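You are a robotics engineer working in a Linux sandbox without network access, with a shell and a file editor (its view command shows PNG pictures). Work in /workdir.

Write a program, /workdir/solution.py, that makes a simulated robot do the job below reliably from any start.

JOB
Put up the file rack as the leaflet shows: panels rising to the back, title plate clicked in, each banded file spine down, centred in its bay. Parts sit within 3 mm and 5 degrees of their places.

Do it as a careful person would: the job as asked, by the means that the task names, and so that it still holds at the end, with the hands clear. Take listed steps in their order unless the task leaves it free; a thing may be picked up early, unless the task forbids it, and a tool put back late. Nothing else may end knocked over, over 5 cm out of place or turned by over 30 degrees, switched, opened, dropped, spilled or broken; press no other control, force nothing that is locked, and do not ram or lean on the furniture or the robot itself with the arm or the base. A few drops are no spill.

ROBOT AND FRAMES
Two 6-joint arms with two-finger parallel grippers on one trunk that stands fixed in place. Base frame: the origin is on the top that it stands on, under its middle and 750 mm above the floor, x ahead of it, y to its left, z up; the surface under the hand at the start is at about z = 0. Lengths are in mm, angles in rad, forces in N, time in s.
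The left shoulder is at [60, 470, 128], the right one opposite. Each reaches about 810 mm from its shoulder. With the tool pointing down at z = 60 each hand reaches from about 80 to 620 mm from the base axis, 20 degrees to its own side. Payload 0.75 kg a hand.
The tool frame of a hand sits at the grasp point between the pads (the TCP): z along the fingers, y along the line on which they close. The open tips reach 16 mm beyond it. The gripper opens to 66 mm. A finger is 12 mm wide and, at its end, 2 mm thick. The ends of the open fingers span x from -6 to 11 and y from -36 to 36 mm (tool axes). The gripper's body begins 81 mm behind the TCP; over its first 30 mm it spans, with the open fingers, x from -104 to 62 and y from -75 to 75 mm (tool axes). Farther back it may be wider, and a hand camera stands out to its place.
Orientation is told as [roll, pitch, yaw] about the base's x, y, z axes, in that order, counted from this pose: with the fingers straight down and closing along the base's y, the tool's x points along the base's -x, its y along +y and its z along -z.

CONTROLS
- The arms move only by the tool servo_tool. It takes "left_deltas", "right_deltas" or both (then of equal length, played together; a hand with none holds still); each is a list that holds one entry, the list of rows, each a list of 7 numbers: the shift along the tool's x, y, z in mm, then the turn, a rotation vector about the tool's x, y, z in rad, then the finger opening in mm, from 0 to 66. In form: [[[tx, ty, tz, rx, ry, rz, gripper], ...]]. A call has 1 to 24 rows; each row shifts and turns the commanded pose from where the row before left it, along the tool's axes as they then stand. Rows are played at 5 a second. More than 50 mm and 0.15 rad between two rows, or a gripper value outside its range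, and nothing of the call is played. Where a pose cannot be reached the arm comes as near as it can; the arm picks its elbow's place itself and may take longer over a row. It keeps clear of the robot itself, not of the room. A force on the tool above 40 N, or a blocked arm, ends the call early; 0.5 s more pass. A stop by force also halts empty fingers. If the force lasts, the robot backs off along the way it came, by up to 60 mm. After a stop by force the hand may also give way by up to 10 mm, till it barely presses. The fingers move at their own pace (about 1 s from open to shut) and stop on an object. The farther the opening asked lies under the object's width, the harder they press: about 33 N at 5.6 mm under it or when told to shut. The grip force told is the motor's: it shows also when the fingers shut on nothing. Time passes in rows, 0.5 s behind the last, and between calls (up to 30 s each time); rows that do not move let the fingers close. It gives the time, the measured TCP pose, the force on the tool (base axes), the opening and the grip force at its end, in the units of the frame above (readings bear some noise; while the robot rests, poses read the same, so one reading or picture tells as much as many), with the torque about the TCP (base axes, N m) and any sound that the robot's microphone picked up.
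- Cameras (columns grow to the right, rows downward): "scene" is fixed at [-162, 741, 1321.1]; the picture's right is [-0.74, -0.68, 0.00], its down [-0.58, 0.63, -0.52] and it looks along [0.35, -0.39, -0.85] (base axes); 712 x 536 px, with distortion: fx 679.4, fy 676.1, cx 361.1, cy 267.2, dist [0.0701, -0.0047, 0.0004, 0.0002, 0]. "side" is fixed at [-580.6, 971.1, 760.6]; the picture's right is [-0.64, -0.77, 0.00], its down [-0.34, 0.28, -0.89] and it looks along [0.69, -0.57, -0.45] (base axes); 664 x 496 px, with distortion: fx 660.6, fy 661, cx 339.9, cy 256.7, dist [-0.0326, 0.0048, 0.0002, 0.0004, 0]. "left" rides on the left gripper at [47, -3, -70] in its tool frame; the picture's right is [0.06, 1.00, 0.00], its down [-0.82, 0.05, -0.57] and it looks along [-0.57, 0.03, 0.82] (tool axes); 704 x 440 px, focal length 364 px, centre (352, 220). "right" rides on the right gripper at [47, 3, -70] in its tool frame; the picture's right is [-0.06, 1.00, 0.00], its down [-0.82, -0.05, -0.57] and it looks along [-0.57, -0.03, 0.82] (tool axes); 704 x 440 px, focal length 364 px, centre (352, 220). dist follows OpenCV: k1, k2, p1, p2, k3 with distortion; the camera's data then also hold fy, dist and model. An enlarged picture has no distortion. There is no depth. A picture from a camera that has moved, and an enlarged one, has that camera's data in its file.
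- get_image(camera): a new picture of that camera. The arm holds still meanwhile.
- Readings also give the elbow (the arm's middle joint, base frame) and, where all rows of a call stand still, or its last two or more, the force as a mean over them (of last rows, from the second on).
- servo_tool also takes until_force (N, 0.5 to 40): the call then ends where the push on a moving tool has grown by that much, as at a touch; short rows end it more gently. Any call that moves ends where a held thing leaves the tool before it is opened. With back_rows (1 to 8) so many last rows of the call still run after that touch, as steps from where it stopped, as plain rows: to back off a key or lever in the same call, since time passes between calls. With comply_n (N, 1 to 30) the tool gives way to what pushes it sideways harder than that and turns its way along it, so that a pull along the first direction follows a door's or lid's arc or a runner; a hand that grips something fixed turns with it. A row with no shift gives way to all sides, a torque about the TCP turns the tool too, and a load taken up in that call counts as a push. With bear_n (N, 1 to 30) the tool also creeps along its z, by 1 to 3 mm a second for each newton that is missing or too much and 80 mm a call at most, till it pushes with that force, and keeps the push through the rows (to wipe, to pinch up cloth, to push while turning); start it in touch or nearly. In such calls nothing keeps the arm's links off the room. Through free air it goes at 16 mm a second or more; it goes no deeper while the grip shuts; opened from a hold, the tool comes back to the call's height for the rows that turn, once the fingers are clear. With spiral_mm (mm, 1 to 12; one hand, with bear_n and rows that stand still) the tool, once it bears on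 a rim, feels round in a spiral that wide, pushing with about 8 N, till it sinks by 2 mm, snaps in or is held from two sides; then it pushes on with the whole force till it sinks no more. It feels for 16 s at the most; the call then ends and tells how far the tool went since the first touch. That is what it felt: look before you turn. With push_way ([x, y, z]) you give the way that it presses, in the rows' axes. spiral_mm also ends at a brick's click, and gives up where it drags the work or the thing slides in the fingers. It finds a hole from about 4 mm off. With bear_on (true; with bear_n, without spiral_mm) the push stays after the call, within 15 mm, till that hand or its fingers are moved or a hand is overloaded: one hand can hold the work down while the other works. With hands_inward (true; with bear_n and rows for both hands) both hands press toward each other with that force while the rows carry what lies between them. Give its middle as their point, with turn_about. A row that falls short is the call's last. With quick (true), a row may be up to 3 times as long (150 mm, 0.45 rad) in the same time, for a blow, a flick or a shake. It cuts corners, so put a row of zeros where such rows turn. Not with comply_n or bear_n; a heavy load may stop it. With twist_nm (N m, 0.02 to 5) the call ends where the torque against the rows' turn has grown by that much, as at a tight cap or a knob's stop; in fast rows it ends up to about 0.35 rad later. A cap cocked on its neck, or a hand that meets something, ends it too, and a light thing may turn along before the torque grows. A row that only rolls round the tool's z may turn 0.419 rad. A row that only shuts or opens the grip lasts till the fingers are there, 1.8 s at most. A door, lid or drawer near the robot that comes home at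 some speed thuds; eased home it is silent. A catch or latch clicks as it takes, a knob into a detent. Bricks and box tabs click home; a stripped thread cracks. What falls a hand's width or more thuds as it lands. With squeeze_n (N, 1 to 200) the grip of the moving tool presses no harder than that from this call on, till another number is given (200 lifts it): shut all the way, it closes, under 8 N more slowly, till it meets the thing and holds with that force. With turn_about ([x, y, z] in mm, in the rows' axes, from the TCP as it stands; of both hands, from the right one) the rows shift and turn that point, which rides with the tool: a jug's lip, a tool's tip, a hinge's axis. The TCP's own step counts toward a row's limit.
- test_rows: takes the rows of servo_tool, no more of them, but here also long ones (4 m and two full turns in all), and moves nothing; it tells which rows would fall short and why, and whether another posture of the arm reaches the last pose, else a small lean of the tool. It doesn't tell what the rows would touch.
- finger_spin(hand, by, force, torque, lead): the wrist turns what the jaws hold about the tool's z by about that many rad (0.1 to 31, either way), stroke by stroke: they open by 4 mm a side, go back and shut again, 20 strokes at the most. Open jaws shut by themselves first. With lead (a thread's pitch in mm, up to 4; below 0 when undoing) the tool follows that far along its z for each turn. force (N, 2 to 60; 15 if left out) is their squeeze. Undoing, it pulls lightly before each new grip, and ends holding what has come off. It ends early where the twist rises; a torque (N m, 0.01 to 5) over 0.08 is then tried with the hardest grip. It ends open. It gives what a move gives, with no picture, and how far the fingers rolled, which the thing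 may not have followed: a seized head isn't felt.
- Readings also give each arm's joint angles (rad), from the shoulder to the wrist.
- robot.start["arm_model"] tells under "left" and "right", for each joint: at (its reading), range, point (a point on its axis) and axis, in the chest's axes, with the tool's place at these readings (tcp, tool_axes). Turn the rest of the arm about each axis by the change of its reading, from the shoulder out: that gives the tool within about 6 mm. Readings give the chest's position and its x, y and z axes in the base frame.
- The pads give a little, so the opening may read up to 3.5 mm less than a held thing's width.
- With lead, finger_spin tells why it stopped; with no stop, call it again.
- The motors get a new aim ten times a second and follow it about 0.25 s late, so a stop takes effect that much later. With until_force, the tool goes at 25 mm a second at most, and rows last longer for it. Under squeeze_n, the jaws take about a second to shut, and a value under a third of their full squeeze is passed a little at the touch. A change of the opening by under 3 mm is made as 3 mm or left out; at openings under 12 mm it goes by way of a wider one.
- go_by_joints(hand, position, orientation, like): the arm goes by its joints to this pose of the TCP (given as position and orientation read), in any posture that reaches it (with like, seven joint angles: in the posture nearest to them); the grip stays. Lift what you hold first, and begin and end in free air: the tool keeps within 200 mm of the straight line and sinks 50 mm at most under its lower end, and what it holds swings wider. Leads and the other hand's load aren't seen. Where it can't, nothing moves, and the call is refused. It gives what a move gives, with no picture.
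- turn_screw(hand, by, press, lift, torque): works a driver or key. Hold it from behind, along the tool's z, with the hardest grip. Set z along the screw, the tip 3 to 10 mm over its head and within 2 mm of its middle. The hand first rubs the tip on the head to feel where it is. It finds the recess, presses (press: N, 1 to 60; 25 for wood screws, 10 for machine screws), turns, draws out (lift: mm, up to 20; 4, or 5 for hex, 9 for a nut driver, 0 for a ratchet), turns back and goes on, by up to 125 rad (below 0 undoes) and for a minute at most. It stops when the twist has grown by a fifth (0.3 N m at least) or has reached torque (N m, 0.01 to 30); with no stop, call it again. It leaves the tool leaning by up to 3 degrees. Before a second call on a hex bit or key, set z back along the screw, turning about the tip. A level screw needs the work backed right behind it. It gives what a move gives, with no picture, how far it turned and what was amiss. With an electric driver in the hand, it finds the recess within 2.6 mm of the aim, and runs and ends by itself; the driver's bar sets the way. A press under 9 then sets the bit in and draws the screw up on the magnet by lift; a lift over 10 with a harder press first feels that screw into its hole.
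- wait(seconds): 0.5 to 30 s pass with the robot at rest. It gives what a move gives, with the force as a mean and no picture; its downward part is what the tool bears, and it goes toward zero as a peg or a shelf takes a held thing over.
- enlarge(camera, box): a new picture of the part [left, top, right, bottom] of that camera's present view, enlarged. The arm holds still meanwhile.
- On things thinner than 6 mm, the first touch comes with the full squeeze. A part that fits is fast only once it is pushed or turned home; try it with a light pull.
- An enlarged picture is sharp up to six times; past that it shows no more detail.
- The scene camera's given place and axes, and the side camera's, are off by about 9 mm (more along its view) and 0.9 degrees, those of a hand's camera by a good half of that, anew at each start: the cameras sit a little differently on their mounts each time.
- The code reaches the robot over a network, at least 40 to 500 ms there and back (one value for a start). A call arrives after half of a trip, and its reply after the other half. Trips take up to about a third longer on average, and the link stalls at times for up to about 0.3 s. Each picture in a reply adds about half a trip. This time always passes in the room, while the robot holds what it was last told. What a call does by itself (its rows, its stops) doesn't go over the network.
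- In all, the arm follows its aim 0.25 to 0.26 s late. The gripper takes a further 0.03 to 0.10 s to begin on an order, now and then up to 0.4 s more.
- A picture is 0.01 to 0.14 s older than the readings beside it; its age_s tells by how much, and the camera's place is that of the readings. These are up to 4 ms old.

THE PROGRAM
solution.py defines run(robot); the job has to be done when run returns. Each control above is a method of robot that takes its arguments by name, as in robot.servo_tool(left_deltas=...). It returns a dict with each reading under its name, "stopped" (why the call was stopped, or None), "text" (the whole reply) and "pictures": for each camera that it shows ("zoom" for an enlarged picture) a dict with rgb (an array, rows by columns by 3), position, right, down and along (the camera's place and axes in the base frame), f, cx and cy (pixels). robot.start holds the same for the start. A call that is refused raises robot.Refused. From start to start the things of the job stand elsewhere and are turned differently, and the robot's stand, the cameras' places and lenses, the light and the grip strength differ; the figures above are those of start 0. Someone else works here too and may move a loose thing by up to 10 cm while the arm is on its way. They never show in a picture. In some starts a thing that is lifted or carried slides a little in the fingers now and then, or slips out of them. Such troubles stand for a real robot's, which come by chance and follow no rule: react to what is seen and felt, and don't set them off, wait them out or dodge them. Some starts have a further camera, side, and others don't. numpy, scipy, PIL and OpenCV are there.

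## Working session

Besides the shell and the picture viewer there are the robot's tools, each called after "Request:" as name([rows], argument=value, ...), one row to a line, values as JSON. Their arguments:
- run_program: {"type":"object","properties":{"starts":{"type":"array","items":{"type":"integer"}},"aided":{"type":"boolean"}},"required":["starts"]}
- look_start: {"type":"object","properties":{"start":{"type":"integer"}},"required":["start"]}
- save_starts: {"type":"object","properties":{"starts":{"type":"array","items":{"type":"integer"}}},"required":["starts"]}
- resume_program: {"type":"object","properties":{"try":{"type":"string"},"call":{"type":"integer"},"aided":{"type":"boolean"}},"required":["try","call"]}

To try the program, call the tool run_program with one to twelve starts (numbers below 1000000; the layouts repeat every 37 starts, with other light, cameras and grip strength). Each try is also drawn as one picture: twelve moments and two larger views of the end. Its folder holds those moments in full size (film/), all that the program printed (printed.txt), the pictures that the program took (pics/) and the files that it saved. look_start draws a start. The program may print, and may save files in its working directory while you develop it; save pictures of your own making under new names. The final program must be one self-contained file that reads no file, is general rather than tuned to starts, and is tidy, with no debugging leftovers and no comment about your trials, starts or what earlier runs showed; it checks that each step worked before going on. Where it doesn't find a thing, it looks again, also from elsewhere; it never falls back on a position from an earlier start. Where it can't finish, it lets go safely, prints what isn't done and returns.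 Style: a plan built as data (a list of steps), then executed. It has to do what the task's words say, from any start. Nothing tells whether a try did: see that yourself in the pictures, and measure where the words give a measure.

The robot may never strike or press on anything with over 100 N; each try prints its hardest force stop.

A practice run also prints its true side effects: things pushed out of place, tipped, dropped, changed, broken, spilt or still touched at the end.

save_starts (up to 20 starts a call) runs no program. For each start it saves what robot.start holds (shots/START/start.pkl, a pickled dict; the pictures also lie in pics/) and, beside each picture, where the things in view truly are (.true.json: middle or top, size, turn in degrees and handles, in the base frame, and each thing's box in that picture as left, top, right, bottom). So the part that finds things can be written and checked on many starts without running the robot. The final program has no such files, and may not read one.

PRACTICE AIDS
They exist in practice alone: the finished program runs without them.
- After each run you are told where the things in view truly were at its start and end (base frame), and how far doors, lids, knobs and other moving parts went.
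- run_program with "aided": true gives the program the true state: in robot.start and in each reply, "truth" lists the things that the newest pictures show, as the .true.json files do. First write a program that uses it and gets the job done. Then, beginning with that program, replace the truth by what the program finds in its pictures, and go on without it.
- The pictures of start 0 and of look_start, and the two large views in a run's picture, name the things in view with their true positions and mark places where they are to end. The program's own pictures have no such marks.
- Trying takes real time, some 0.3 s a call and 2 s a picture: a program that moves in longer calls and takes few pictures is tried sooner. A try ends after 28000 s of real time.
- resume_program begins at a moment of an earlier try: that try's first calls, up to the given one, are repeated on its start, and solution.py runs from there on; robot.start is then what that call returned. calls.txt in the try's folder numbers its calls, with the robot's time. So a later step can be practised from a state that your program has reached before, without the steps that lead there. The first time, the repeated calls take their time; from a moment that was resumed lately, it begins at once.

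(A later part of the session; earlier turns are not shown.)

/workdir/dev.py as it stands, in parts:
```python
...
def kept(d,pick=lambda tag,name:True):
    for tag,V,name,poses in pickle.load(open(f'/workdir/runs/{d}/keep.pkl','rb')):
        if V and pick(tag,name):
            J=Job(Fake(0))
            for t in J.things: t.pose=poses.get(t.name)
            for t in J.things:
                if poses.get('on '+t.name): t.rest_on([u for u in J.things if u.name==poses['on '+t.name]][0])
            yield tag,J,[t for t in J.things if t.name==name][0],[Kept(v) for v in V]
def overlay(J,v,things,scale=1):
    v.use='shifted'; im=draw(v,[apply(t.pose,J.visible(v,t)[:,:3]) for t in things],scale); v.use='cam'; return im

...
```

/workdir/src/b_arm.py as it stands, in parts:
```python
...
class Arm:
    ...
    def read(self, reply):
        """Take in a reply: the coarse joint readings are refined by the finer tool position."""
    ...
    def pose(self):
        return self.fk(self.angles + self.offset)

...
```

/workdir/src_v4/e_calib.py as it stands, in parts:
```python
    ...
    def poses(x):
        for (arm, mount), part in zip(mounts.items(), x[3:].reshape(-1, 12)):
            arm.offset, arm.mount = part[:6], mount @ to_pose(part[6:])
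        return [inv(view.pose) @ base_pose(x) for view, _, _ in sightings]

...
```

```bash
cd /workdir && cat src/h_job.py
```

```text
# ---------------------------------------------------------------- the job

# What the right camera watches: its place and its aim, counted from the base, and its yaw in degrees.
POSTS = {"panel": ((-210, -130, 340), (30, 0, 60), 20), "title": ((-240, -150, 220), (-104, 0, 35), 45),
         "lean": ((40, -190, 380), (40, 0, 90), 90), "file": ((-250, -110, 330), (0, -10, 120), 10)}
STANDING = np.array([4, 4, 0.1, 0.4 * DEG, 0.02 * DEG, 1 * DEG])
WIGGLE = (1, 2, 3, 4, 2, 0, -1, -2, -3, -4, -2, 0)


class Job(Survey):
    """The steps of putting up the rack. The left hand sets the parts in while the right one watches."""

    # ---- measuring

    def fault(self, part):
        """How far the middle of a part is from its place: shift and turn in the axes of that place."""
        middle = shift(z=part.height / 2)
        return to_vector(inv(self.base.pose @ part.home @ middle) @ part.pose @ middle)

    def foot(self, part):
        """Where the left end of a plate's foot is, counted from its place."""
        end = np.array([-min(part.length / 2, 60), 0, 0])
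        return apply(inv(self.base.pose @ part.home) @ part.pose, end) - end

    def sits(self, plate):
        fault = self.fault(plate)
        return abs(fault[[0, 2]]).max() < 3.5 and abs(fault[1]) < 5 and norm(fault[3:]) < 4.5 * DEG

    def rack(self):
        return {self.base: ON_DESK, **dict.fromkeys(self.riders(self.base), SETTLED)}

    def take_post(self, kind):
        """Bring the right camera to where it sees a part go in, and see where the base stands now."""
        eye, target, yaw = POSTS[kind]
        for _ in range(3):
            self.turn_to(self.right, apply(self.base.pose, eye), apply(self.base.pose, target), yaw * DEG)
            if self.right.opening < 66:
                self.right.grip(66)
            view, before = self.shoot(self.right), self.base.pose
            shares = self.measure([view], self.rack())
            NOTE('post', self, self.base, shares, [view] if shares[self.base] < 0.75 else [])  # DEV
            if shares[self.base] > 0.75:
                return
            self.locate([view], self.base, on_desk(before), (112, 112, 32 * DEG), (8, 8, 4 * DEG))
            shares = self.measure([view], self.rack())
            NOTE('POST', self, self.base, shares, [view])  # DEV
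            if shares[self.base] < 0.5:
                self.base.pose, eye = before, np.add(eye, (-20, 40, 50))
            elif way_length(before, self.base.pose) < 15:
                return
        raise Trouble("the base is not to be seen")

    def watch(self, part, freedom, spans=(12, 8, 6 * DEG)):
        """Measure a part that is at or over its place against the base."""
        views = [self.shoot(self.right, thing.corners) for thing in (part, self.base)]
        if part.support is not self.base:
            self.locate(views, part, in_plane(part.pose, part.height), spans, (4, 4, 2 * DEG))
        elif part.kind == "panel":
            self.locate(views[:1], part, leaning(self.base.pose @ part.home, part.height), (8,), (2,))
        shares = self.measure(views, {**self.rack(), part: freedom})
        NOTE('watch', self, part, shares, views)  # DEV
        if shares[part] < 0.6 or shares[self.base] < 0.5:
            raise Trouble(f"the {part.name} or the base is not where it should be")

    def seat(self, part):
        """Take it that a part rests in its place, on the base, as far as what is known allows."""
        fault = self.fault(part)
        part.pose = self.base.pose @ part.home @ (flat_pose(*fault[[0, 1, 5]]) if part.kind == "file" else np.eye(4))
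        part.rest_on(self.base)

    def check_plate(self, plate):
        self.seat(plate)
        self.watch(plate, SETTLED + [1, 0, 3, 0, 1 * DEG, 0])
        if not self.sits(plate):
            raise Trouble(f"the {plate.name} does not sit in its slot")

    # ---- looking again

    def seek_at_home(self, part, _):
        part.rest_on(None)
        part.pose = self.base.pose @ part.home
        self.take_post(part.kind)
        self.watch(part, IN_HAND * [1, 2, 1, 3, 1, 1], (24, 20, 12 * DEG))
        part.rest_on(self.base)

    def seek_at_source(self, part, attempt):
        part.rest_on(part.source)
        part.local = part.taken_from if part.taken_from is not None else part.local
        if part.kind == "file":
            self.find_files(attempt)
        else:
            self.find_panels(attempt)
            self.find_title(attempt)
        self.fence(attempt)

    def seek_on_desk(self, file, attempt):
        file.rest_on(None)
        file.pose = self.spot()
        views = [self.look(self.left, apply(file.pose, (x, y + 20 * attempt, 430)), apply(file.pose, (0, 0, 200)),
                           -90 * DEG) for x, y in ((260, -60), (200, -160))]
        self.locate(views, file, on_desk(file.pose), (120, 120, 30 * DEG), (6, 12, 3 * DEG))
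        shares = self.measure(views, {file: STANDING})
        NOTE('desk', self, file, shares, views)  # DEV
        if shares[file] < 0.6:
            raise Trouble(f"the {file.name} does not stand before the rack")

    def seek(self, part, attempt):
        """Look for a part that no hand holds at each place where it may stand, the nearest one first."""
        places = {self.seek_at_home: self.base.pose @ part.home, self.seek_at_source: part.source.pose}
        if part.kind == "file":
            places[self.seek_on_desk] = self.spot()
        last, support = part.pose, part.support
        self.rest(self.left)
        for look in sorted(places, key=lambda look: dist(places[look][:2, 3], last[:2, 3])):
            with suppress(Trouble):
                return look(part, attempt - 1)
        part.rest_on(support)
        part.pose = last
        raise Trouble(f"the {part.name} is not to be found")

    # ---- handling

    def reach_for(self, arm, part, grip, opening):
        """Put the open fingers round a part, with the tool at `grip` in the part's frame."""
        arm.grip(opening)
        self.travel(arm, part.pose @ shift(z=45) @ grip)
        if part.support is not self.base:
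            view = self.shoot(arm)
            self.locate([view], part, on_desk(part.pose), (12, 0, 3 * DEG), (2, 1, 1 * DEG))
            row = [file for file in self.riders(self.stand) if len(self.visible(view, file)) > 40]
            shares = self.measure([view], dict.fromkeys([part, *row], IN_SLOT * [1, 1, 1, 0.3, 1, 1]))
            NOTE('hover %s' % np.array(list(shares.values())), self, part, shares, [view])  # DEV
            if shares[part] < 0.7 or (part.support is self.stand and min(shares.values()) < 0.3):
                raise Trouble(f"the {part.name} is not where it was")
        arm.go(part.pose @ shift(z=27) @ grip, pace=15, within=1.2)
        arm.go(part.pose @ grip, pace=15, within=1.2)

    def grasp(self, arm, part, grip, opening):
        self.reach_for(arm, part, grip, opening)
        arm.grip(0)
        if not -2.5 < arm.gap - part.thickness < 1.5:
            self.release(arm, opening)
            raise Trouble(f"the {part.name} is not between the fingers")
        if part.support is part.source:
            part.taken_from = part.local
        slip = to_vector(inv(part.pose) @ arm.pose @ inv(grip))
        part.rest_on(None)
        arm.take(part, inv(to_pose(slip * [1, 0, 1, 0, 1, 0]) @ grip))

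    def holding(self, arm, pose):
        """The tool pose at which the arm's load has this pose."""
        return pose @ inv(arm.in_hand)

    def lift(self, arm, height, pace):
        arm.go(self.holding(arm, arm.load.pose @ shift(z=height)), pace=pace)

    def release(self, arm, *openings):
        arm.take(None, None)
        for opening in openings:
            arm.grip(opening)
        arm.go(shift(z=50) @ arm.pose, pace=15)

    def over_home(self, part, height, along=0.0, tilt=0.0, aside=0.0):
        """The left tool's pose with the part over its place, tilted about the left end of its foot."""
        end = shift(-min(part.length / 2, 60))
        return self.holding(self.left, self.base.pose @ part.home @ shift(along, aside, height)
                            @ end @ turn("y", -tilt * DEG) @ inv(end))

    def enter_slot(self, plate):
        """Put one corner of the held plate's foot into its slot, then the rest of the foot."""
        arm, rim = self.left, BASE_TOP - plate.home[2, 3]
        for _ in range(3):
            arm.go(self.over_home(plate, rim + 16, 4, 4), pace=12)
            self.watch(plate, IN_HAND)
            arm.go(self.over_home(plate, rim + 3, 4, 4), pace=10, within=0.6)
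            c0 = self.foot(plate)  # DEV
            arm.go(self.over_home(plate, rim - 5, 4, 4), pace=8, free=False)
            c1 = self.foot(plate)  # DEV
            if self.foot(plate)[2] > rim - 2.5:
                arm.feel([self.over_home(plate, rim - 5, 4, 4, aside) for aside in WIGGLE])
            print('    enter', c0, c1, self.foot(plate))  # DEV
            if self.foot(plate)[2] < rim - 2.5:
                arm.go(*(self.over_home(plate, rim - depth, along, tilt)
                         for depth, along, tilt in ((5, -2.5, 4), (6, -2.5, 2), (9, -1, 0))), pace=5, free=False)
                return
        raise Trouble(f"the {plate.name} does not find its slot")

    def press_home(self, tool_at):
        """Press ever harder, the left tool going to `tool_at(depth)`, until a click is heard."""
        for depth in range(4, 25, 4):
            if not self.left.clicked:
                self.left.go(tool_at(depth), pace=8, free=False)
                print('    press', depth, self.left.pose[2, 3].round(1), self.left.force)  # DEV
        self.left.go(self.left.pose, free=False)

    # ---- the base

    def lack_of_room(self):
        """How much farther left the base must stand for its files to leave room at the stand."""
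        return 132 - apply(inv(self.stand.pose) @ self.base.pose, [(x, -180, 0) for x in (-50, 90)])[:, 1].min()

    def make_room(self, attempt):
        """Slide the base a little to the left if need be, holding it by the bar between two slots."""
        arm, grip = self.left, tool_pose((0, 20, BASE_TOP + 9), -90 * DEG)
        if attempt:
            self.rest(arm)
            self.take_post("panel")
        way = min(self.lack_of_room(), self.first_place[1, 3] + 42 - self.base.pose[1, 3])
        if way < 8:
            return
        self.rest(self.right)
        arm.grip(38)
        self.travel(arm, shift(z=35) @ self.base.pose @ grip)
        view = self.shoot(arm)
        shares = self.measure([view], {self.base: ON_DESK})
        NOTE('room', self, self.base, shares, [view])  # DEV
        if shares[self.base] < 0.7:
            raise Trouble("the base is not where it was")
        goal = self.base.pose @ grip
        arm.go(shift(z=11) @ goal, pace=10, within=0.7)
        arm.go(shift(z=-2) @ goal, pace=6, free=False)
        print('    room', way, (arm.pose - goal)[:3, 3])  # DEV
        if (arm.pose - goal)[2, 3] > 3:
            arm.feel([shift(x, 0, -2) @ goal for x in WIGGLE])
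        arm.grip(0)
        if not 28 < arm.gap < 36:
            raise Trouble("the fingers have missed the slots")
        start = arm.pose
        arm.go(shift(y=way) @ start, pace=10, free=False)
        arm.go(shift(y=2 * way - (arm.pose - start)[1, 3]) @ start, pace=10, free=False)
        print('    room', arm.gap, (arm.pose - start)[:3, 3])  # DEV
        self.base.pose = shift(*(arm.pose - start)[:2, 3]) @ self.base.pose
        arm.go(arm.pose, free=False)
        self.release(arm, 38)
        self.rest(arm)
        self.take_post("panel")
        if self.lack_of_room() > 22:
            raise Trouble("the base stands too near to the stand")

    # ---- the plates

    def plate_grip(self, plate):
        if plate is self.title:
            return tool_pose((0, 0, plate.height + 3))
        return tool_pose((-35, 0, plate.height - 7), 0, (-20 if self.base.pose[1, 3] < 60 else -10) * DEG)

    def put_plate(self, plate, attempt):
        """Take a panel or the title plate from where it stands and set it into its slot."""
        arm = self.left
        if attempt and not arm.load:
            self.seek(plate, attempt)
            if self.sits(plate):
                return self.check_plate(plate)
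        if not arm.load:
            in_holder = plate.support is self.holder
            self.grasp(arm, plate, self.plate_grip(plate), 24 if plate is self.title else 34)
            self.lift(arm, 25, 10)
            if in_holder and plate is not self.title:
                self.lift(arm, 140, 30)
        self.take_post(plate.kind)
        hover = self.over_home(plate, 45)
        if arm.miss(hover) > 60:
            self.travel(arm, hover, [[shift(-30, 100, 120) @ hover, shift(-10, 30, 70) @ hover]] * (plate.height > 50))
        self.enter_slot(plate)
        if plate is self.title:
            arm.clicked = False
            self.press_home(lambda depth: self.over_home(plate, -depth))
            self.release(arm, 16)
        else:
            arm.go(self.over_home(plate, -3), pace=8, free=False)
            print('    in', self.foot(plate))  # DEV
            self.release(arm, 10, 24)
        self.check_plate(plate)

    def click_title(self, _):
        """If the title plate has not clicked in yet, press it home with the shut fingertips."""
        arm, title = self.left, self.title
        if arm.clicked:
            return
        self.take_post("title")
        self.check_plate(title)
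        top = tool_pose(apply(title.pose, (0, 0, title.height + 16)), yaw_of(self.base.pose) - 45 * DEG)
        arm.grip(0)
        self.travel(arm, shift(z=25) @ top)
        arm.go(shift(z=3) @ top, pace=10, within=0.6)
        self.press_home(lambda depth: shift(z=-depth) @ top)
        self.release(arm)
        self.check_plate(title)
        if not arm.clicked and self.fault(title)[2] > 1.2:
            raise Trouble("the title plate does not click in")

    def straighten(self, _):
        """Stand up again those panels that lean so far in their slots that their middles are out of place."""
        arm = self.left
        self.travel(arm, self.base.pose @ tool_pose((-20, 200, 300), -90 * DEG, -20 * DEG))
        self.take_post("lean")
        for panel in self.panels[:2]:
            for _ in range(6):
                self.check_plate(panel)
                if abs(self.fault(panel)[1]) < 1.8:
                    break
                self.seat(panel)
                self.reach_for(arm, panel, shift(z=5) @ self.plate_grip(panel), 26)
                arm.grip(0)
                self.release(arm, 10, 22)
                self.travel(arm, self.base.pose @ tool_pose((20, 200, 300), -90 * DEG, -20 * DEG))

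    # ---- the files

    def spot(self):
        """The free place on the desk, before the rack, where a file changes hands."""
        return flat_pose(112, self.base.pose[1, 3] / 2 + 20, 90 * DEG)

    def fetch_file(self, file, attempt):
        """With the right hand, stand a file on the free desk before the rack, turned as it will go in."""
        arm, spot = self.right, self.spot()
        self.rest(self.left)
        if attempt and not arm.load:
            self.seek(file, attempt)
            if file.support is not self.stand:
                return self.rest(arm)
        if not arm.load:
            self.grasp(arm, file, tool_pose((0, 0, file.height - 6), 0, -35 * DEG), 33)
            lifted = [self.holding(arm, file.pose @ shift(x, 0, z)) for x, z in ((-5, 15), (-40, 60))]
            arm.go(lifted[0], pace=10)
            arm.go(lifted[1], pace=20)
        start = self.stand.pose @ file.taken_from
        y, between = apply(start, (-200, 0, 0))[1], (apply(start, (-200, 0, 0))[1] + spot[1, 3]) / 2
        high = [start @ shift(-70, 0, 170), start @ shift(-100, 0, 275),
                flat_pose(200, y, yaw_of(start) / 2 + 45 * DEG) @ shift(z=280),
                flat_pose(115, between, 90 * DEG) @ shift(z=200)]
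        low = [start @ shift(-170, 0, 65), flat_pose(70, y - 30, 30 * DEG) @ shift(z=70),
               flat_pose(95, between, 65 * DEG) @ shift(z=70)]
        ways = [high, low] if way_length(file.pose, start) < 150 else []
        self.travel(arm, self.holding(arm, spot @ shift(z=30)),
                    [[self.holding(arm, pose) for pose in way] for way in ways], 30)
        arm.go(self.holding(arm, spot @ shift(z=10)), pace=12, within=1.5)
        arm.go(self.holding(arm, spot @ shift(z=-6)), pace=8, free=False)
        print('    stand', fv(to_vector(inv(spot) @ file.pose)))  # DEV
        file.pose = flat_pose(*file.pose[:2, 3], yaw_of(file.pose))
        self.release(arm, 60)
        self.rest(arm)

    def put_file(self, file, attempt):
        """With the left hand, take a file from the desk and stand it in the middle of its bay."""
        arm = self.left
        if attempt and not arm.load:
            self.seek(file, attempt)
        if not arm.load:
            opening = 27 if file.support is self.base else 60
            self.grasp(arm, file, tool_pose((0, 0, file.height - 6), np.pi, -35 * DEG), opening)
            self.lift(arm, 20, 10)
        height = max(panel.height for panel in self.panels if abs(panel.home[0, 3] - file.home[0, 3]) < 30)
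        if abs(self.fault(file)[1]) > 12 or self.fault(file)[2] > height - 30:
            along = min(range(0, 300, 20), key=lambda along: not arm.reaches(self.over_home(file, height, along), 0.1))
            hover = self.over_home(file, height, along)
            self.travel(arm, hover, [[shift(0, along, height + 30) @ arm.pose, shift(-80, 0, 20) @ hover]], 30)
            self.take_post("file")
            self.watch(file, IN_HAND)
            arm.go(self.over_home(file, height - 10, along), pace=10, within=1.5)
            arm.go(self.over_home(file, height - 60, along), self.over_home(file, 14, 10), pace=18)
        else:
            self.take_post("file")
        self.watch(file, IN_HAND)
        for _ in range(4):
            arm.go(self.over_home(file, 5), pace=8, within=0.6)
            arm.go(self.over_home(file, -4), pace=6, free=False)
            print('    down', fv(self.fault(file)))  # DEV
            if self.off_centre(file) < 1.1:
                break
        self.release(arm, 27)
        if self.off_centre(file) > 1.8 + 0.4 * attempt:
            raise Trouble(f"the {file.name} does not stand in the middle of its bay")
        self.right.grip(0); NOTE('shut', self, file, {}, [self.shoot(self.right, t.corners) for t in (file, self.base)]); self.right.grip(66)  # DEV

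    def off_centre(self, file):
        """Measure how far a file that stands in its bay is from the middle of it."""
        self.seat(file)
        self.watch(file, STANDING)
        return dist(file.local[:2, 3], file.home[:2, 3])

    # ---- ending, and getting out of trouble

    def clear_hands(self, _):
        self.rest(self.left)
        self.rest(self.right)

    def recover(self):
        """See what each hand still holds, and draw it up a little if it is close to something."""
        for arm in (self.left, self.right):
            with suppress(Trouble):
                arm.grip(arm.opening)
            if arm.load and abs(arm.gap - arm.load.thickness) > 3:
                arm.take(None, None)
            with suppress(Trouble):
                if not arm.load and arm.opening < 12:
                    arm.grip(min(arm.gap + 12, 66))
                if self.room(arm, [arm.angles + arm.offset])[0] < 15:
                    arm.go(shift(z=40) @ arm.pose, pace=15, free=False)
            if arm.load:
                arm.load.rest_on(None)

    def give_up(self):
        """Put down what the hands hold, where it came from if there is a way there, and clear them."""
        for arm in (self.left, self.right):
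            if part := arm.load:
                with suppress(Trouble):
                    place = (self.spot() if arm is self.left and part.kind == "file"
                             else part.source.pose @ part.taken_from)
                    self.travel(arm, self.holding(arm, shift(z=55) @ place), pace=20)
                with suppress(Trouble):
                    arm.go(shift(z=-part.pose[2, 3]) @ arm.pose, pace=6, free=False, until_force=12)
                with suppress(Trouble):
                    self.release(arm, part.thickness + 12)
            with suppress(Trouble):
                self.rest(arm)


def make_plan(job):
    """The steps in the leaflet's order: what is to be done, and the action that takes the attempt's number."""
    plan = [("find the base", job.get_bearings), ("find the files", job.find_files),
            ("find the panels", job.find_panels), ("find the title plate", job.find_title),
            ("mark off the rest of the desk", job.fence), ("make room for the files", job.make_room)]
    plan += [(f"put in the {plate.name}", partial(job.put_plate, plate)) for plate in [*job.panels, job.title]]
    plan += [("click the title plate in", job.click_title), ("straighten the panels", job.straighten)]
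    for file in job.files:
        plan += [(f"fetch the {file.name}", partial(job.fetch_file, file)),
                 (f"put in the {file.name}", partial(job.put_file, file))]
    return plan + [("clear the hands", job.clear_hands)]


def carry_out(job, name, action, attempts=4):
    for attempt in range(attempts):
        print('==', name, attempt, job.robot.n, job.left.reply['time'], round(time.process_time()))  # DEV
        try:
            action(attempt)
            return True
        except Trouble as trouble:
            print(f"Could not {name}: {trouble}.")
            job.recover()
    return False


def run(robot):
    robot = Rec(robot)  # DEV
    job = Job(robot)
    plan = make_plan(job)
    for k, (name, action) in enumerate(plan):
        if not carry_out(job, name, action):
            job.give_up()
            print("Not done:", "; ".join(name for name, _ in plan[k:]))
            return
    print("The rack is put up.")
```

```bash
cd /workdir && ls runs/024_start40; cut -c1-170 runs/024_start40/dev.txt | head -230
```

```text
calls.txt
dev.txt
film
film.png
keep.pkl
pics
printed.txt
solution.py
== find the base 0 0 0.0 0
  cal [1.   0.91 0.98 0.98 0.92 0.96 0.94 0.99 1.   1.  ] [ 0.53  0.14 -0.39  0.11  0.46 -1.96] [ 0.06  0.    0.    0.8  -1.8   1.38]
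  cal base err [3.9 2.3]
== find the files 0 25 29.8 10
  files [0.05 0.09 0.01 0.1 ] [0.   0.83 0.87 0.87 0.87]
  found yellow err [ 0.8  0.6 -0.4] t0
  found purple err [ 0.8  0.6 -0.2] t0
  found orange err [ 0.5  0.4 -0.4] t0
  found blue f err [-0.4  0.5 -0.4] t0
== find the panels 0 35 29.8 13
  panels (2, 3, 0, 4, 1) [0.97 0.94 0.97 0.93 0.93 0.97]
  found 170 mm err [-4.6  0.3 -0.4] t4
  found 150 mm err [-4.8  0.9 -0.2] t0
  found 130 mm err [-4.   0.7  0.1] t0
  found 110 mm err [-5.1  0.8 -0. ] t0
  found 90 mm  err [-4.1  0.6  0.2] t0
== find the title plate 0 43 84.2 15
  found title  sh 0.00/0.88 err [-2.9 -2.4 -0.3] t0
== mark off the rest of the desk 0 47 96.5 20
== make room for the files 0 47 96.5 20
== put in the 170 mm panel 0 47 96.5 20
  hover [1.] 170 mm sh 0.00/1.00 err [-4.6 -0.  -0.1] t4
  post base sh 1.00/1.00 err [3.7 2.1]
  watch 170 mm sh 1.00/0.96 err [-0.6  0.5  0.9] t4 fault [-0.88  1.44 40.89] [-0.17 -3.96 -0.72]
    enter [ 3.93  0.18 22.95] [ 3.73  0.63 15.29] [ 3.73  0.63 15.29]
    in [0.99 1.82 0.7 ]
  watch 170 mm sh 1.00/0.97 err [-0.   0.5  0.9] t0 lean 0 fault [ 0.14 -0.    0.94] [ 0.01 -0.16 -0.07]
== put in the 150 mm panel 0 72 141.0 22
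  hover [0.96] 150 mm sh 0.00/0.96 err [-4.3  1.7 -0.5] t0
  post base sh 1.00/1.00 err [4.  1.8]
  watch 150 mm sh 1.00/0.95 err [-0.3 -0.2  1.9] t4 fault [-0.58  1.66 33.86] [ 0.06 -3.83 -0.26]
    enter [ 3.78 -0.23 22.65] [ 3.96  0.28 15.07] [ 3.96  0.28 15.07]
    in [2.92 2.4  1.02]
  watch 150 mm sh 1.00/1.00 err [-0.2  0.2  1.1] t0 lean 00 fault [ 0.94 -0.2   1.09] [ 0.12 -0.03 -0.05]
== put in the 130 mm panel 0 98 185.6 24
  hover [1.] 130 mm sh 0.00/1.00 err [-4.2  1.  -0.1] t0
  post base sh 1.00/1.00 err [4.  2.2]
  watch 130 mm sh 0.99/0.96 err [-0.3  0.6  1.1] t4 fault [-1.89  1.63 41.07] [-0.15 -3.9  -0.4 ]
    enter [ 4.24 -0.79 23.23] [ 3.76  0.04 14.87] [ 3.76  0.04 14.87]
    in [0.73 1.81 1.03]
  watch 130 mm sh 0.99/0.99 err [ 0.1 -0.   1. ] t0 lean 000 fault [0.73 0.12 1.01] [-0.09 -0.1  -0.05]
== put in the 110 mm panel 0 122 228.5 26
  hover [1.] 110 mm sh 0.00/1.00 err [-4.7  1.3 -0.5] t0
  post base sh 1.00/1.00 err [3.7 1.9]
  watch 110 mm sh 0.99/0.97 err [0.2 0.6 0.7] t4 fault [-0.38  0.18 42.68] [-0.09 -4.44 -0.01]
    enter [ 3.76  0.04 22.89] [ 3.49  0.09 15.06] [ 3.49  0.09 15.06]
    in [0.1  1.15 0.59]
  watch 110 mm sh 0.99/1.00 err [0.1 0.1 0.8] t0 lean 0000 fault [0.21 0.09 0.8 ] [ 0.04 -0.06 -0.02]
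== put in the 90 mm panel 0 148 273.9 29
  hover [0.98] 90 mm  sh 0.00/0.98 err [-4.   1.5 -0. ] t0
  post base sh 1.00/1.00 err [3.8 1.4]
  watch 90 mm  sh 1.00/0.99 err [-0.3  0.1  0. ] t4 fault [ 1.82  0.71 42.03] [-0.12 -4.42 -0.28]
    enter [ 4.26 -0.4  23.35] [ 4.04  0.27 15.7 ] [ 4.04  0.27 15.7 ]
    in [0.37 1.06 0.39]
  watch 90 mm  sh 1.00/1.00 err [-0.1  0.7  0.4] t0 lean 00000 fault [ 0.23 -0.14  0.38] [0.17 0.07 0.02]
== put in the title plate 0 175 319.9 30
  hover [0.94] title  sh 0.00/0.94 err [-2.7 -0.4 -0. ] t0
  post base sh 0.99/0.99 err [4.1 1.5]
  watch title  sh 1.00/1.00 err [ 0.9  1.7 -1.3] t5 fault [ 0.96  1.18 31.67] [ 0.07 -4.67  0.04]
    enter [ 3.9   0.49 14.81] [4.46 0.59 7.35] [4.46 0.59 7.35]
   #192 ['heard: snap']
    press 4 51.4 [-0.1  5.2 18.6]
  watch title  sh 0.96/1.00 err [-0.1  0.7 -0.2] t0 lean 00000 fault [-0.82  0.16 -0.17] [-0.2   0.33 -0.11]
== click the title plate in 0 197 356.8 33
== straighten the panels 0 197 356.8 33
  post base sh 1.00/1.00 err [4.  2.2]
  watch 170 mm sh 1.00/0.99 err [0.2 0.9 0.2] t0 lean 00000 fault [-0.33  0.18  0.17] [-0.   -0.11 -0.03]
  watch 150 mm sh 1.00/1.00 err [ 0.   2.1 -0.2] t0 lean 00000 fault [-0.94  0.03 -0.22] [ 0.08 -0.54 -0.05]
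== fetch the yellow file 0 204 367.3 42
  hover [1.   0.96 0.89] yellow sh 0.00/1.00 err [ 0.4 -0.1  0.1] t0
    stand [3.21 0.36 0.81] [ 0.02 -0.87 -0.08]
== put in the yellow file 0 226 377.6 46
  hover [1. 1.] yellow sh 0.00/1.00 err [ 0.   0.8 -1.3] t0
  post base sh 0.94/0.94 err [2.8 1.4]
  watch yellow sh 0.94/0.93 err [-1.9  4.7  2. ] t0 fault [  1.83  -1.12 169.48] [ 0.36  0.27 -0.03]
  watch yellow sh 1.00/0.94 err [-0.7  1.8  1.6] t1 fault [ 6.11  0.74 11.09] [ 0.22 -1.03  0.62]
    down [-4.59 -0.32  1.57] [-0.14  0.88  0.02]
  watch yellow sh 1.00/0.67 err [ 1.9  1.7 -0.5] t0 lean 00000 fault [-2.03 -2.92  0.02] [ 0.11  0.   -0.28]
    down [-2.19 -0.96  0.  ] [-0.26  0.71  0.13]
  watch yellow sh 1.00/0.78 err [ 2.8  2.3 -0.5] t0 lean 00000 fault [-0.58 -0.82 -0.03] [ 0.14 -0.   -0.22]
  watch yellow sh 0.97/0.79 err [ 2.   2.1 -0.5] t0 lean 00000 fault [-0.7  -0.99 -0.03] [ 0.03 -0.   -0.04]
  shut yellow err [ 2.   2.1 -0.5] t0 lean 00000
== fetch the purple file 0 270 490.1 50
  hover [0.89 0.92] purple sh 0.00/0.89 err [ 0.4  2.1 -0.5] t0
    stand [3.28 1.65 0.16] [ 0.1  -0.84  0.27]
== put in the purple file 0 290 500.2 55
  hover [0.89 1.  ] purple sh 0.00/0.89 err [-0.5  5.  -1.5] t0
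  post base sh 0.91/0.91 err [4.2 0.7]
  watch purple sh 1.00/0.80 err [-2.6  6.6  2.7] t0 fault [ -1.76  -1.43 150.21] [0.54 0.32 0.01]
  watch purple sh 1.00/0.95 err [-0.8  1.1  2. ] t1 fault [ 3.75 -0.2  10.5 ] [-0.02 -0.86  0.16]
    down [-2.08 -1.58  1.46] [-0.38  0.47  0.29]
  watch purple sh 1.00/0.88 err [ 2.2  2.3 -0.5] t0 lean 00000 fault [-0.09 -4.23  0.02] [ 0.46 -0.   -0.08]
    down [-0.88 -0.68  0.31] [-0.33  0.25  0.08]
  watch purple sh 1.00/0.94 err [ 2.8  1.7 -0.4] t1 lean 00000 fault [-0.6  -0.78  0.06] [ 0.31  0.   -0.  ]
  watch purple sh 1.00/0.87 err [ 2.1  1.9 -0.5] t0 lean 00000 fault [-0.44 -2.14 -0.  ] [ 0.69 -0.   -0.02]
  shut purple err [ 2.1  1.9 -0.5] t0 lean 00000
== fetch the orange file 0 331 604.6 59
  hover [1.   0.98] orange sh 0.00/1.00 err [0.7 2.  0.1] t0
    stand [4.57 0.01 6.32] [-0.1  -1.27  0.13]
== put in the orange file 0 352 614.0 64
  hover [1.   0.96] orange sh 0.00/1.00 err [-0.3  4.9 -0.9] t0
  post base sh 0.97/0.97 err [4.  1.1]
  watch orange sh 0.98/1.00 err [-2.6  4.6  2.6] t0 fault [ -0.38  -1.4  132.15] [ 0.47 -0.1   0.11]
  watch orange sh 0.93/0.93 err [-1.3  0.4  2.3] t0 fault [ 4.44  0.4  10.81] [-0.14 -0.13 -0.53]
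    down [-2.57 -1.54  1.86] [-0.32  1.01 -0.05]
  watch orange sh 0.87/0.77 err [ 1.6  2.4 -0.5] t0 lean 00000 fault [ 0.47 -3.58 -0.01] [ 0.51 -0.01 -0.16]
    down [-2.67 -1.09  0.07] [-0.14  0.83  0.15]
  watch orange sh 0.83/0.94 err [ 2.6  3.3 -0.5] t0 lean 00000 fault [-0.72 -1.57  0.05] [0.55 0.   0.11]
  watch orange sh 0.87/0.94 err [ 2.3  3.  -0.4] t0 lean 00000 fault [-0.98 -2.35  0.06] [0.94 0.   0.12]
  shut orange err [ 2.3  3.  -0.4] t0 lean 00000
== fetch the blue file 0 394 718.7 67
  hover [0.98] blue f sh 0.00/0.98 err [ 0.8  1.3 -0.7] t0
    stand [ 4.97 -1.36  4.14] [-0.24 -1.25 -0.06]
== put in the blue file 0 414 728.1 71
  hover [0.89] blue f sh 0.00/0.89 err [-0.3  7.3 -1.2] t0
  post base sh 0.80/0.80 err [4.1 1.2]
  watch blue f sh 0.80/0.91 err [-2.3 10.3  2.6] t1 fault [  3.67  -0.69 105.12] [ 0.13 -0.86  0.07]
  watch blue f sh 0.60/0.89 err [-0.  -0.1  1.5] t0 fault [-0.57 -0.99 11.  ] [ 0.56 -0.01 -0.43]
    down [-2.44 -0.75  1.22] [-0.35  0.62  0.07]
  watch blue f sh 0.53/0.88 err [ 0.2  0.1 -0.5] t0 lean 00000 fault [-0.48 -1.17  0.02] [0.33 0.   0.  ]
  watch blue f sh 0.53/0.88 err [ 1.3  2.6 -0.5] t0 lean 00000 fault [ 2.08 -2.27 -0.01] [ 0.42 -0.   -0.37]
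Could not put in the blue file: the blue file does not stand in the middle of its bay.
== put in the blue file 1 443 817.9 74
  post base sh 0.53/0.53 err [4.5 1.6]
  POST base sh 0.50/0.50 err [4.5 1.5]
  watch blue f sh 0.53/0.97 err [-0.5 -0.1  1.1] t0 fault [-0.61 -0.48  1.58] [ 0.08 -0.15 -0.26]
  post base sh 0.63/0.63 err [4.2 1.5]
  POST base sh 0.63/0.63 err [4.2 1.6]
  watch blue f sh 0.67/0.92 err [-1.7  1.1  2.1] t1 fault [ 3.55 -0.29 23.55] [ 0.21 -0.27 -0.43]
    down [-2.65 -0.24  2.28] [-0.36  0.9   0.31]
  watch blue f sh 0.53/0.92 err [ 0.2 -0.3 -0.5] t0 lean 00000 fault [-2.86 -1.26  0.03] [0.59 0.   0.56]
    down [-1.45  0.04  0.05] [0.02 0.32 0.25]
  watch blue f sh 0.50/0.91 err [ 0.8 -0.4 -0.5] t0 lean 00000 fault [-1.02  0.2   0.02] [0.24 0.   0.31]
    down [-1.38 -0.36 -0.07] [-0.05  0.39  0.09]
  watch blue f sh 0.53/0.89 err [ 0.1 -0.3 -0.5] t1 lean 00000 fault [-0.91 -0.12  0.  ] [ 0.02  0.   -0.06]
  watch blue f sh 0.53/0.86 err [-0.  -0.2 -0.5] t0 lean 00000 fault [-0.77 -1.99  0.02] [ 0.79 -0.   -0.17]
  shut blue f err [ 1.  -0.2 -0.5] t0 lean 00000
== clear the hands 0 486 869.6 79
The rack is put up.
```

```bash
cd /workdir && ls runs | tr '\n' ' '; echo; for d in runs/02[0-4]*; do f=$d/dev.txt; [ -f $f ] || f=$d/printed.txt; echo "$d: $(grep -E 'watch (yellow|purple|orange|blue).*lean' $f | sed -E 's/.*watch (.).*sh ([0-9.]+)\/([0-9.]+) err (\[[^]]*\]).*/\1\4/' | tr -s ' ' | tr '\n' ' ' | cut -c1-330)"; done; cat shots/3/pics/000_scene.true.json | head -c 1500
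```

```text
002_start1 004_start0 005_start2 006_start18 007_start2 008_start11 008_start14 008_start18 009_start2 009_start4 010_start2 011_start1 011_start18 011_start20 011_start23 011_start26 011_start32 012_start14 012_start33 013_start14 013_start20 014_start14 014_start20 015_start20 015_start32 016_start2 017_start14 017_start20 018_start20 019_start20 020_start20 021_start20 022_start1 022_start11 022_start18 022_start20 022_start26 022_start3 022_start32 022_start5 023_start1 023_start11 023_start18 023_start20 023_start26 023_start3 024_start38 024_start40 024_start48 024_start55 024_start57 024_start63 
runs/020_start20: 
runs/021_start20: 
runs/022_start1: 
runs/022_start11: 
runs/022_start18: 
runs/022_start20: 
runs/022_start26: 
runs/022_start3: 
runs/022_start32: 
runs/022_start5: 
runs/023_start1: 
runs/023_start11: 
runs/023_start18: 
runs/023_start20: 
runs/023_start26: 
runs/023_start3: 
runs/024_start38: 
runs/024_start40: y[ 1.9 1.7 -0.5] y[ 2.8 2.3 -0.5] y[ 2. 2.1 -0.5] p[ 2.2 2.3 -0.5] p[ 2.8 1.7 -0.4] p[ 2.1 1.9 -0.5] o[ 1.6 2.4 -0.5] o[ 2.6 3.3 -0.5] o[ 2.3 3. -0.4] b[ 0.2 0.1 -0.5] b[ 1.3 2.6 -0.5] b[ 0.2 -0.3 -0.5] b[ 0.8 -0.4 -0.5] b[ 0.1 -0.3 -0.5] b[-0. -0.2 -0.5] 
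runs/024_start48: y[ 5.9 -2.5 -0.5] y[ 4.2 -1.6 -1.5] y[ 4.4 -2.6 -1.5] y[ 2.8 -3.9 -1.5] y[-7.9 -3.1 -0.5] y[ 1.9 1. -0.5] y[ 2.7 0.8 -0.5] p[ 2.3 -1. -0.5] p[ 3. -1. -0.5] p[ 3.6 -1.1 -0.5] p[ 2.7 -0.4 -0.5] p[ 2.7 -0.3 -0.5] p[ 1.8 -0.8 -0.4] p[ 2.7 -0.6 -0.5] p[ 3.8 -0.2 -0.4] o[ 1.3 -0.1 -0.5] o[ 1.7 0.4 -0.4] o[ 2. -1. -0.5] o[ 2.3 -0.5 -0.
runs/024_start55: 
runs/024_start57: y[ 4. 0.5 -0.5] y[ 3.7 0.9 -0.5] y[ 3.4 0.9 -0.5] p[ 3.5 1. -0.5] p[ 4.9 1.8 -0.5] p[ 3.9 1. -0.5] p[ 3.5 0.4 -0.5] o[ 2.4 -0.3 -0.5] o[ 2.5 0.8 -0.5] o[ 2.8 1. -0.5] o[ 1.9 1.3 -0.5] b[ 1.8 1. -0.5] b[ 2. 0.5 -0.5] b[ 1.9 1.7 -0.5] b[ 0.4 1.8 -0.5] 
runs/024_start63: 
{"time_s": 0.0, "things": [{"name": "slotted rack base", "centre": [317.0, 197.0, 14.0], "size": [240.0, 240.0, 28.0], "yaw": -91.0, "tilt": 0, "foot_top_z": [0.0, 28.0], "box": [316, 230, 403, 318]}, {"name": "lowest rack panel", "centre": [345.0, 486.0, 50.0], "size": [6.0, 150.0, 90.0], "yaw": -90.0, "tilt": 0, "foot_top_z": [5.0, 95.0], "box": [335, 371, 390, 382]}, {"name": "low rack panel", "centre": [345.0, 618.0, 60.0], "size": [6.0, 150.0, 110.0], "yaw": -90.0, "tilt": 0, "foot_top_z": [5.0, 115.0], "box": [340, 419, 396, 436]}, {"name": "medium rack panel", "centre": [345.0, 442.0, 70.0], "size": [6.0, 150.0, 130.0], "yaw": -90.0, "tilt": 0, "foot_top_z": [5.0, 135.0], "box": [332, 355, 389, 367]}, {"name": "tall rack panel", "centre": [345.0, 574.0, 80.0], "size": [6.0, 150.0, 150.0], "yaw": -90.0, "tilt": 0, "foot_top_z": [5.0, 155.0], "box": [336, 403, 395, 422]}, {"name": "tallest rack panel", "centre": [345.0, 536.0, 90.0], "size": [6.0, 150.0, 170.0], "yaw": -90.0, "tilt": 4, "foot_top_z": [5.0, 175.0], "box": [335, 387, 394, 410]}, {"name": "blue banded file", "centre": [362.0, -175.0, 126.0], "size": [18.0, 360.0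, 235.0], "yaw": -91.0, "tilt": 0, "foot_top_z": [8.0, 243.0], "box": [252, 108, 397, 143]}, {"name": "orange banded file", "centre": [363.0, -67.0, 126.0], "size": [18.0, 360.0, 235.0], "yaw": -91.0, "tilt": 0, "foot_top_z": [8.0, 243.0], "box": [255, 149, 401, 199]}, {"name": "purple banded file", "centre": [361.0, -229.0, 126.0], "size": [18.0, 36
```

```bash
cd /workdir && cat plt.py | head -40; cat > t1.py <<'E'
from dev import *
L=[x for x in kept('024_start57',lambda tag,name: tag=='watch' and 'yellow' in name)]
print(len(L))
tag,J,part,V=L[-1]
ims=[overlay(J,v,[part,J.base]+J.panels,2) for v in V]
print([im.shape for im in ims], [v.cam[:3,3]-J.base.pose[:3,3] for v in V])
cv2.imwrite('m.png',np.vstack(ims))
E
python3 t1.py
```

```text
import numpy as np, cv2
COL=[(200,0,0),(0,0,220),(0,150,0),(0,150,200),(150,0,150),(0,0,0)]
def panel(series,title='',W=300,H=220,line=False):
    im=np.full((H,W,3),255,np.uint8)
    X=np.concatenate([s[0] for s in series]);Y=np.concatenate([s[1] for s in series])
    x0,x1,y0,y1=X.min(),X.max()+1e-9,Y.min(),Y.max()+1e-9
    P=lambda x,y:(int(10+(x-x0)/(x1-x0)*(W-20)),int(H-10-(y-y0)/(y1-y0)*(H-35)))
    cv2.line(im,P(x0,0),P(x1,0),(200,)*3);cv2.line(im,P(0,y0),P(0,y1),(200,)*3)
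    for k,(x,y) in enumerate(series):
        for i in range(len(x)):
            cv2.circle(im,P(x[i],y[i]),2,COL[k%6],-1)
            if line and i: cv2.line(im,P(x[i-1],y[i-1]),P(x[i],y[i]),COL[k%6])
    cv2.putText(im,'%s x%.3g..%.3g y%.3g..%.3g'%(title,x0,x1,y0,y1),(3,14),0,.4,(0,0,0));cv2.rectangle(im,(0,0),(W-1,H-1),(0,0,0))
    return im
def grid(ims,cols,out='m.png'):
    while len(ims)%cols: ims.append(np.zeros_like(ims[0]))
    cv2.imwrite(out,np.vstack([np.hstack(ims[i:i+cols]) for i in range(0,len(ims),cols)]))Traceback (most recent call last):
  File "/workdir/t1.py", line 2, in <module>
    L=[x for x in kept('024_start57',lambda tag,name: tag=='watch' and 'yellow' in name)]
                  ~~~~^^^^^^^^^^^^^^^^^^^^^^^^^^^^^^^^^^^^^^^^^^^^^^^^^^^^^^^^^^^^^^^^^^
  File "/workdir/dev.py", line 72, in kept
    for t in J.things: t.pose=poses.get(t.name)
                       ^^^^^^
  File "src", line 599, in pose
  File "src", line 51, in inv
TypeError: 'NoneType' object is not subscriptable
```

View /workdir/m.png

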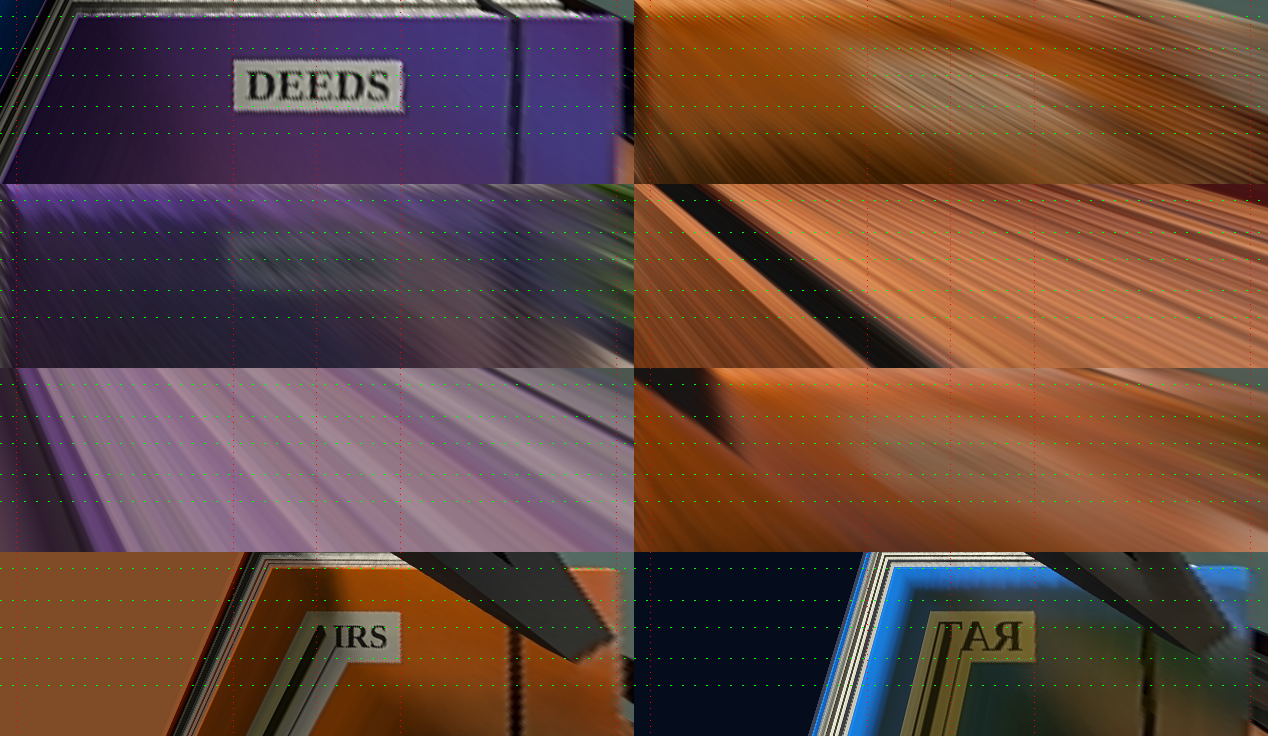

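```bash
cd /workdir && python3 - <<'E'
s=open('dev.py').read()
s=s.replace("for t in J.things: t.pose=poses.get(t.name)","for t in J.things: t.support=None; t.pose=poses.get(t.name)")
s=s.replace("if poses.get('on '+t.name): t.rest_on","if poses.get('on '+t.name) and t.pose is not None: t.rest_on")
open('dev.py','w').write(s)
E
python3 t1.py
```

```text
5
[(880, 1408, 3), (880, 1408, 3)] [array([-251.75, -168.88,  327.52]), array([-251.75, -168.88,  327.52])]
```

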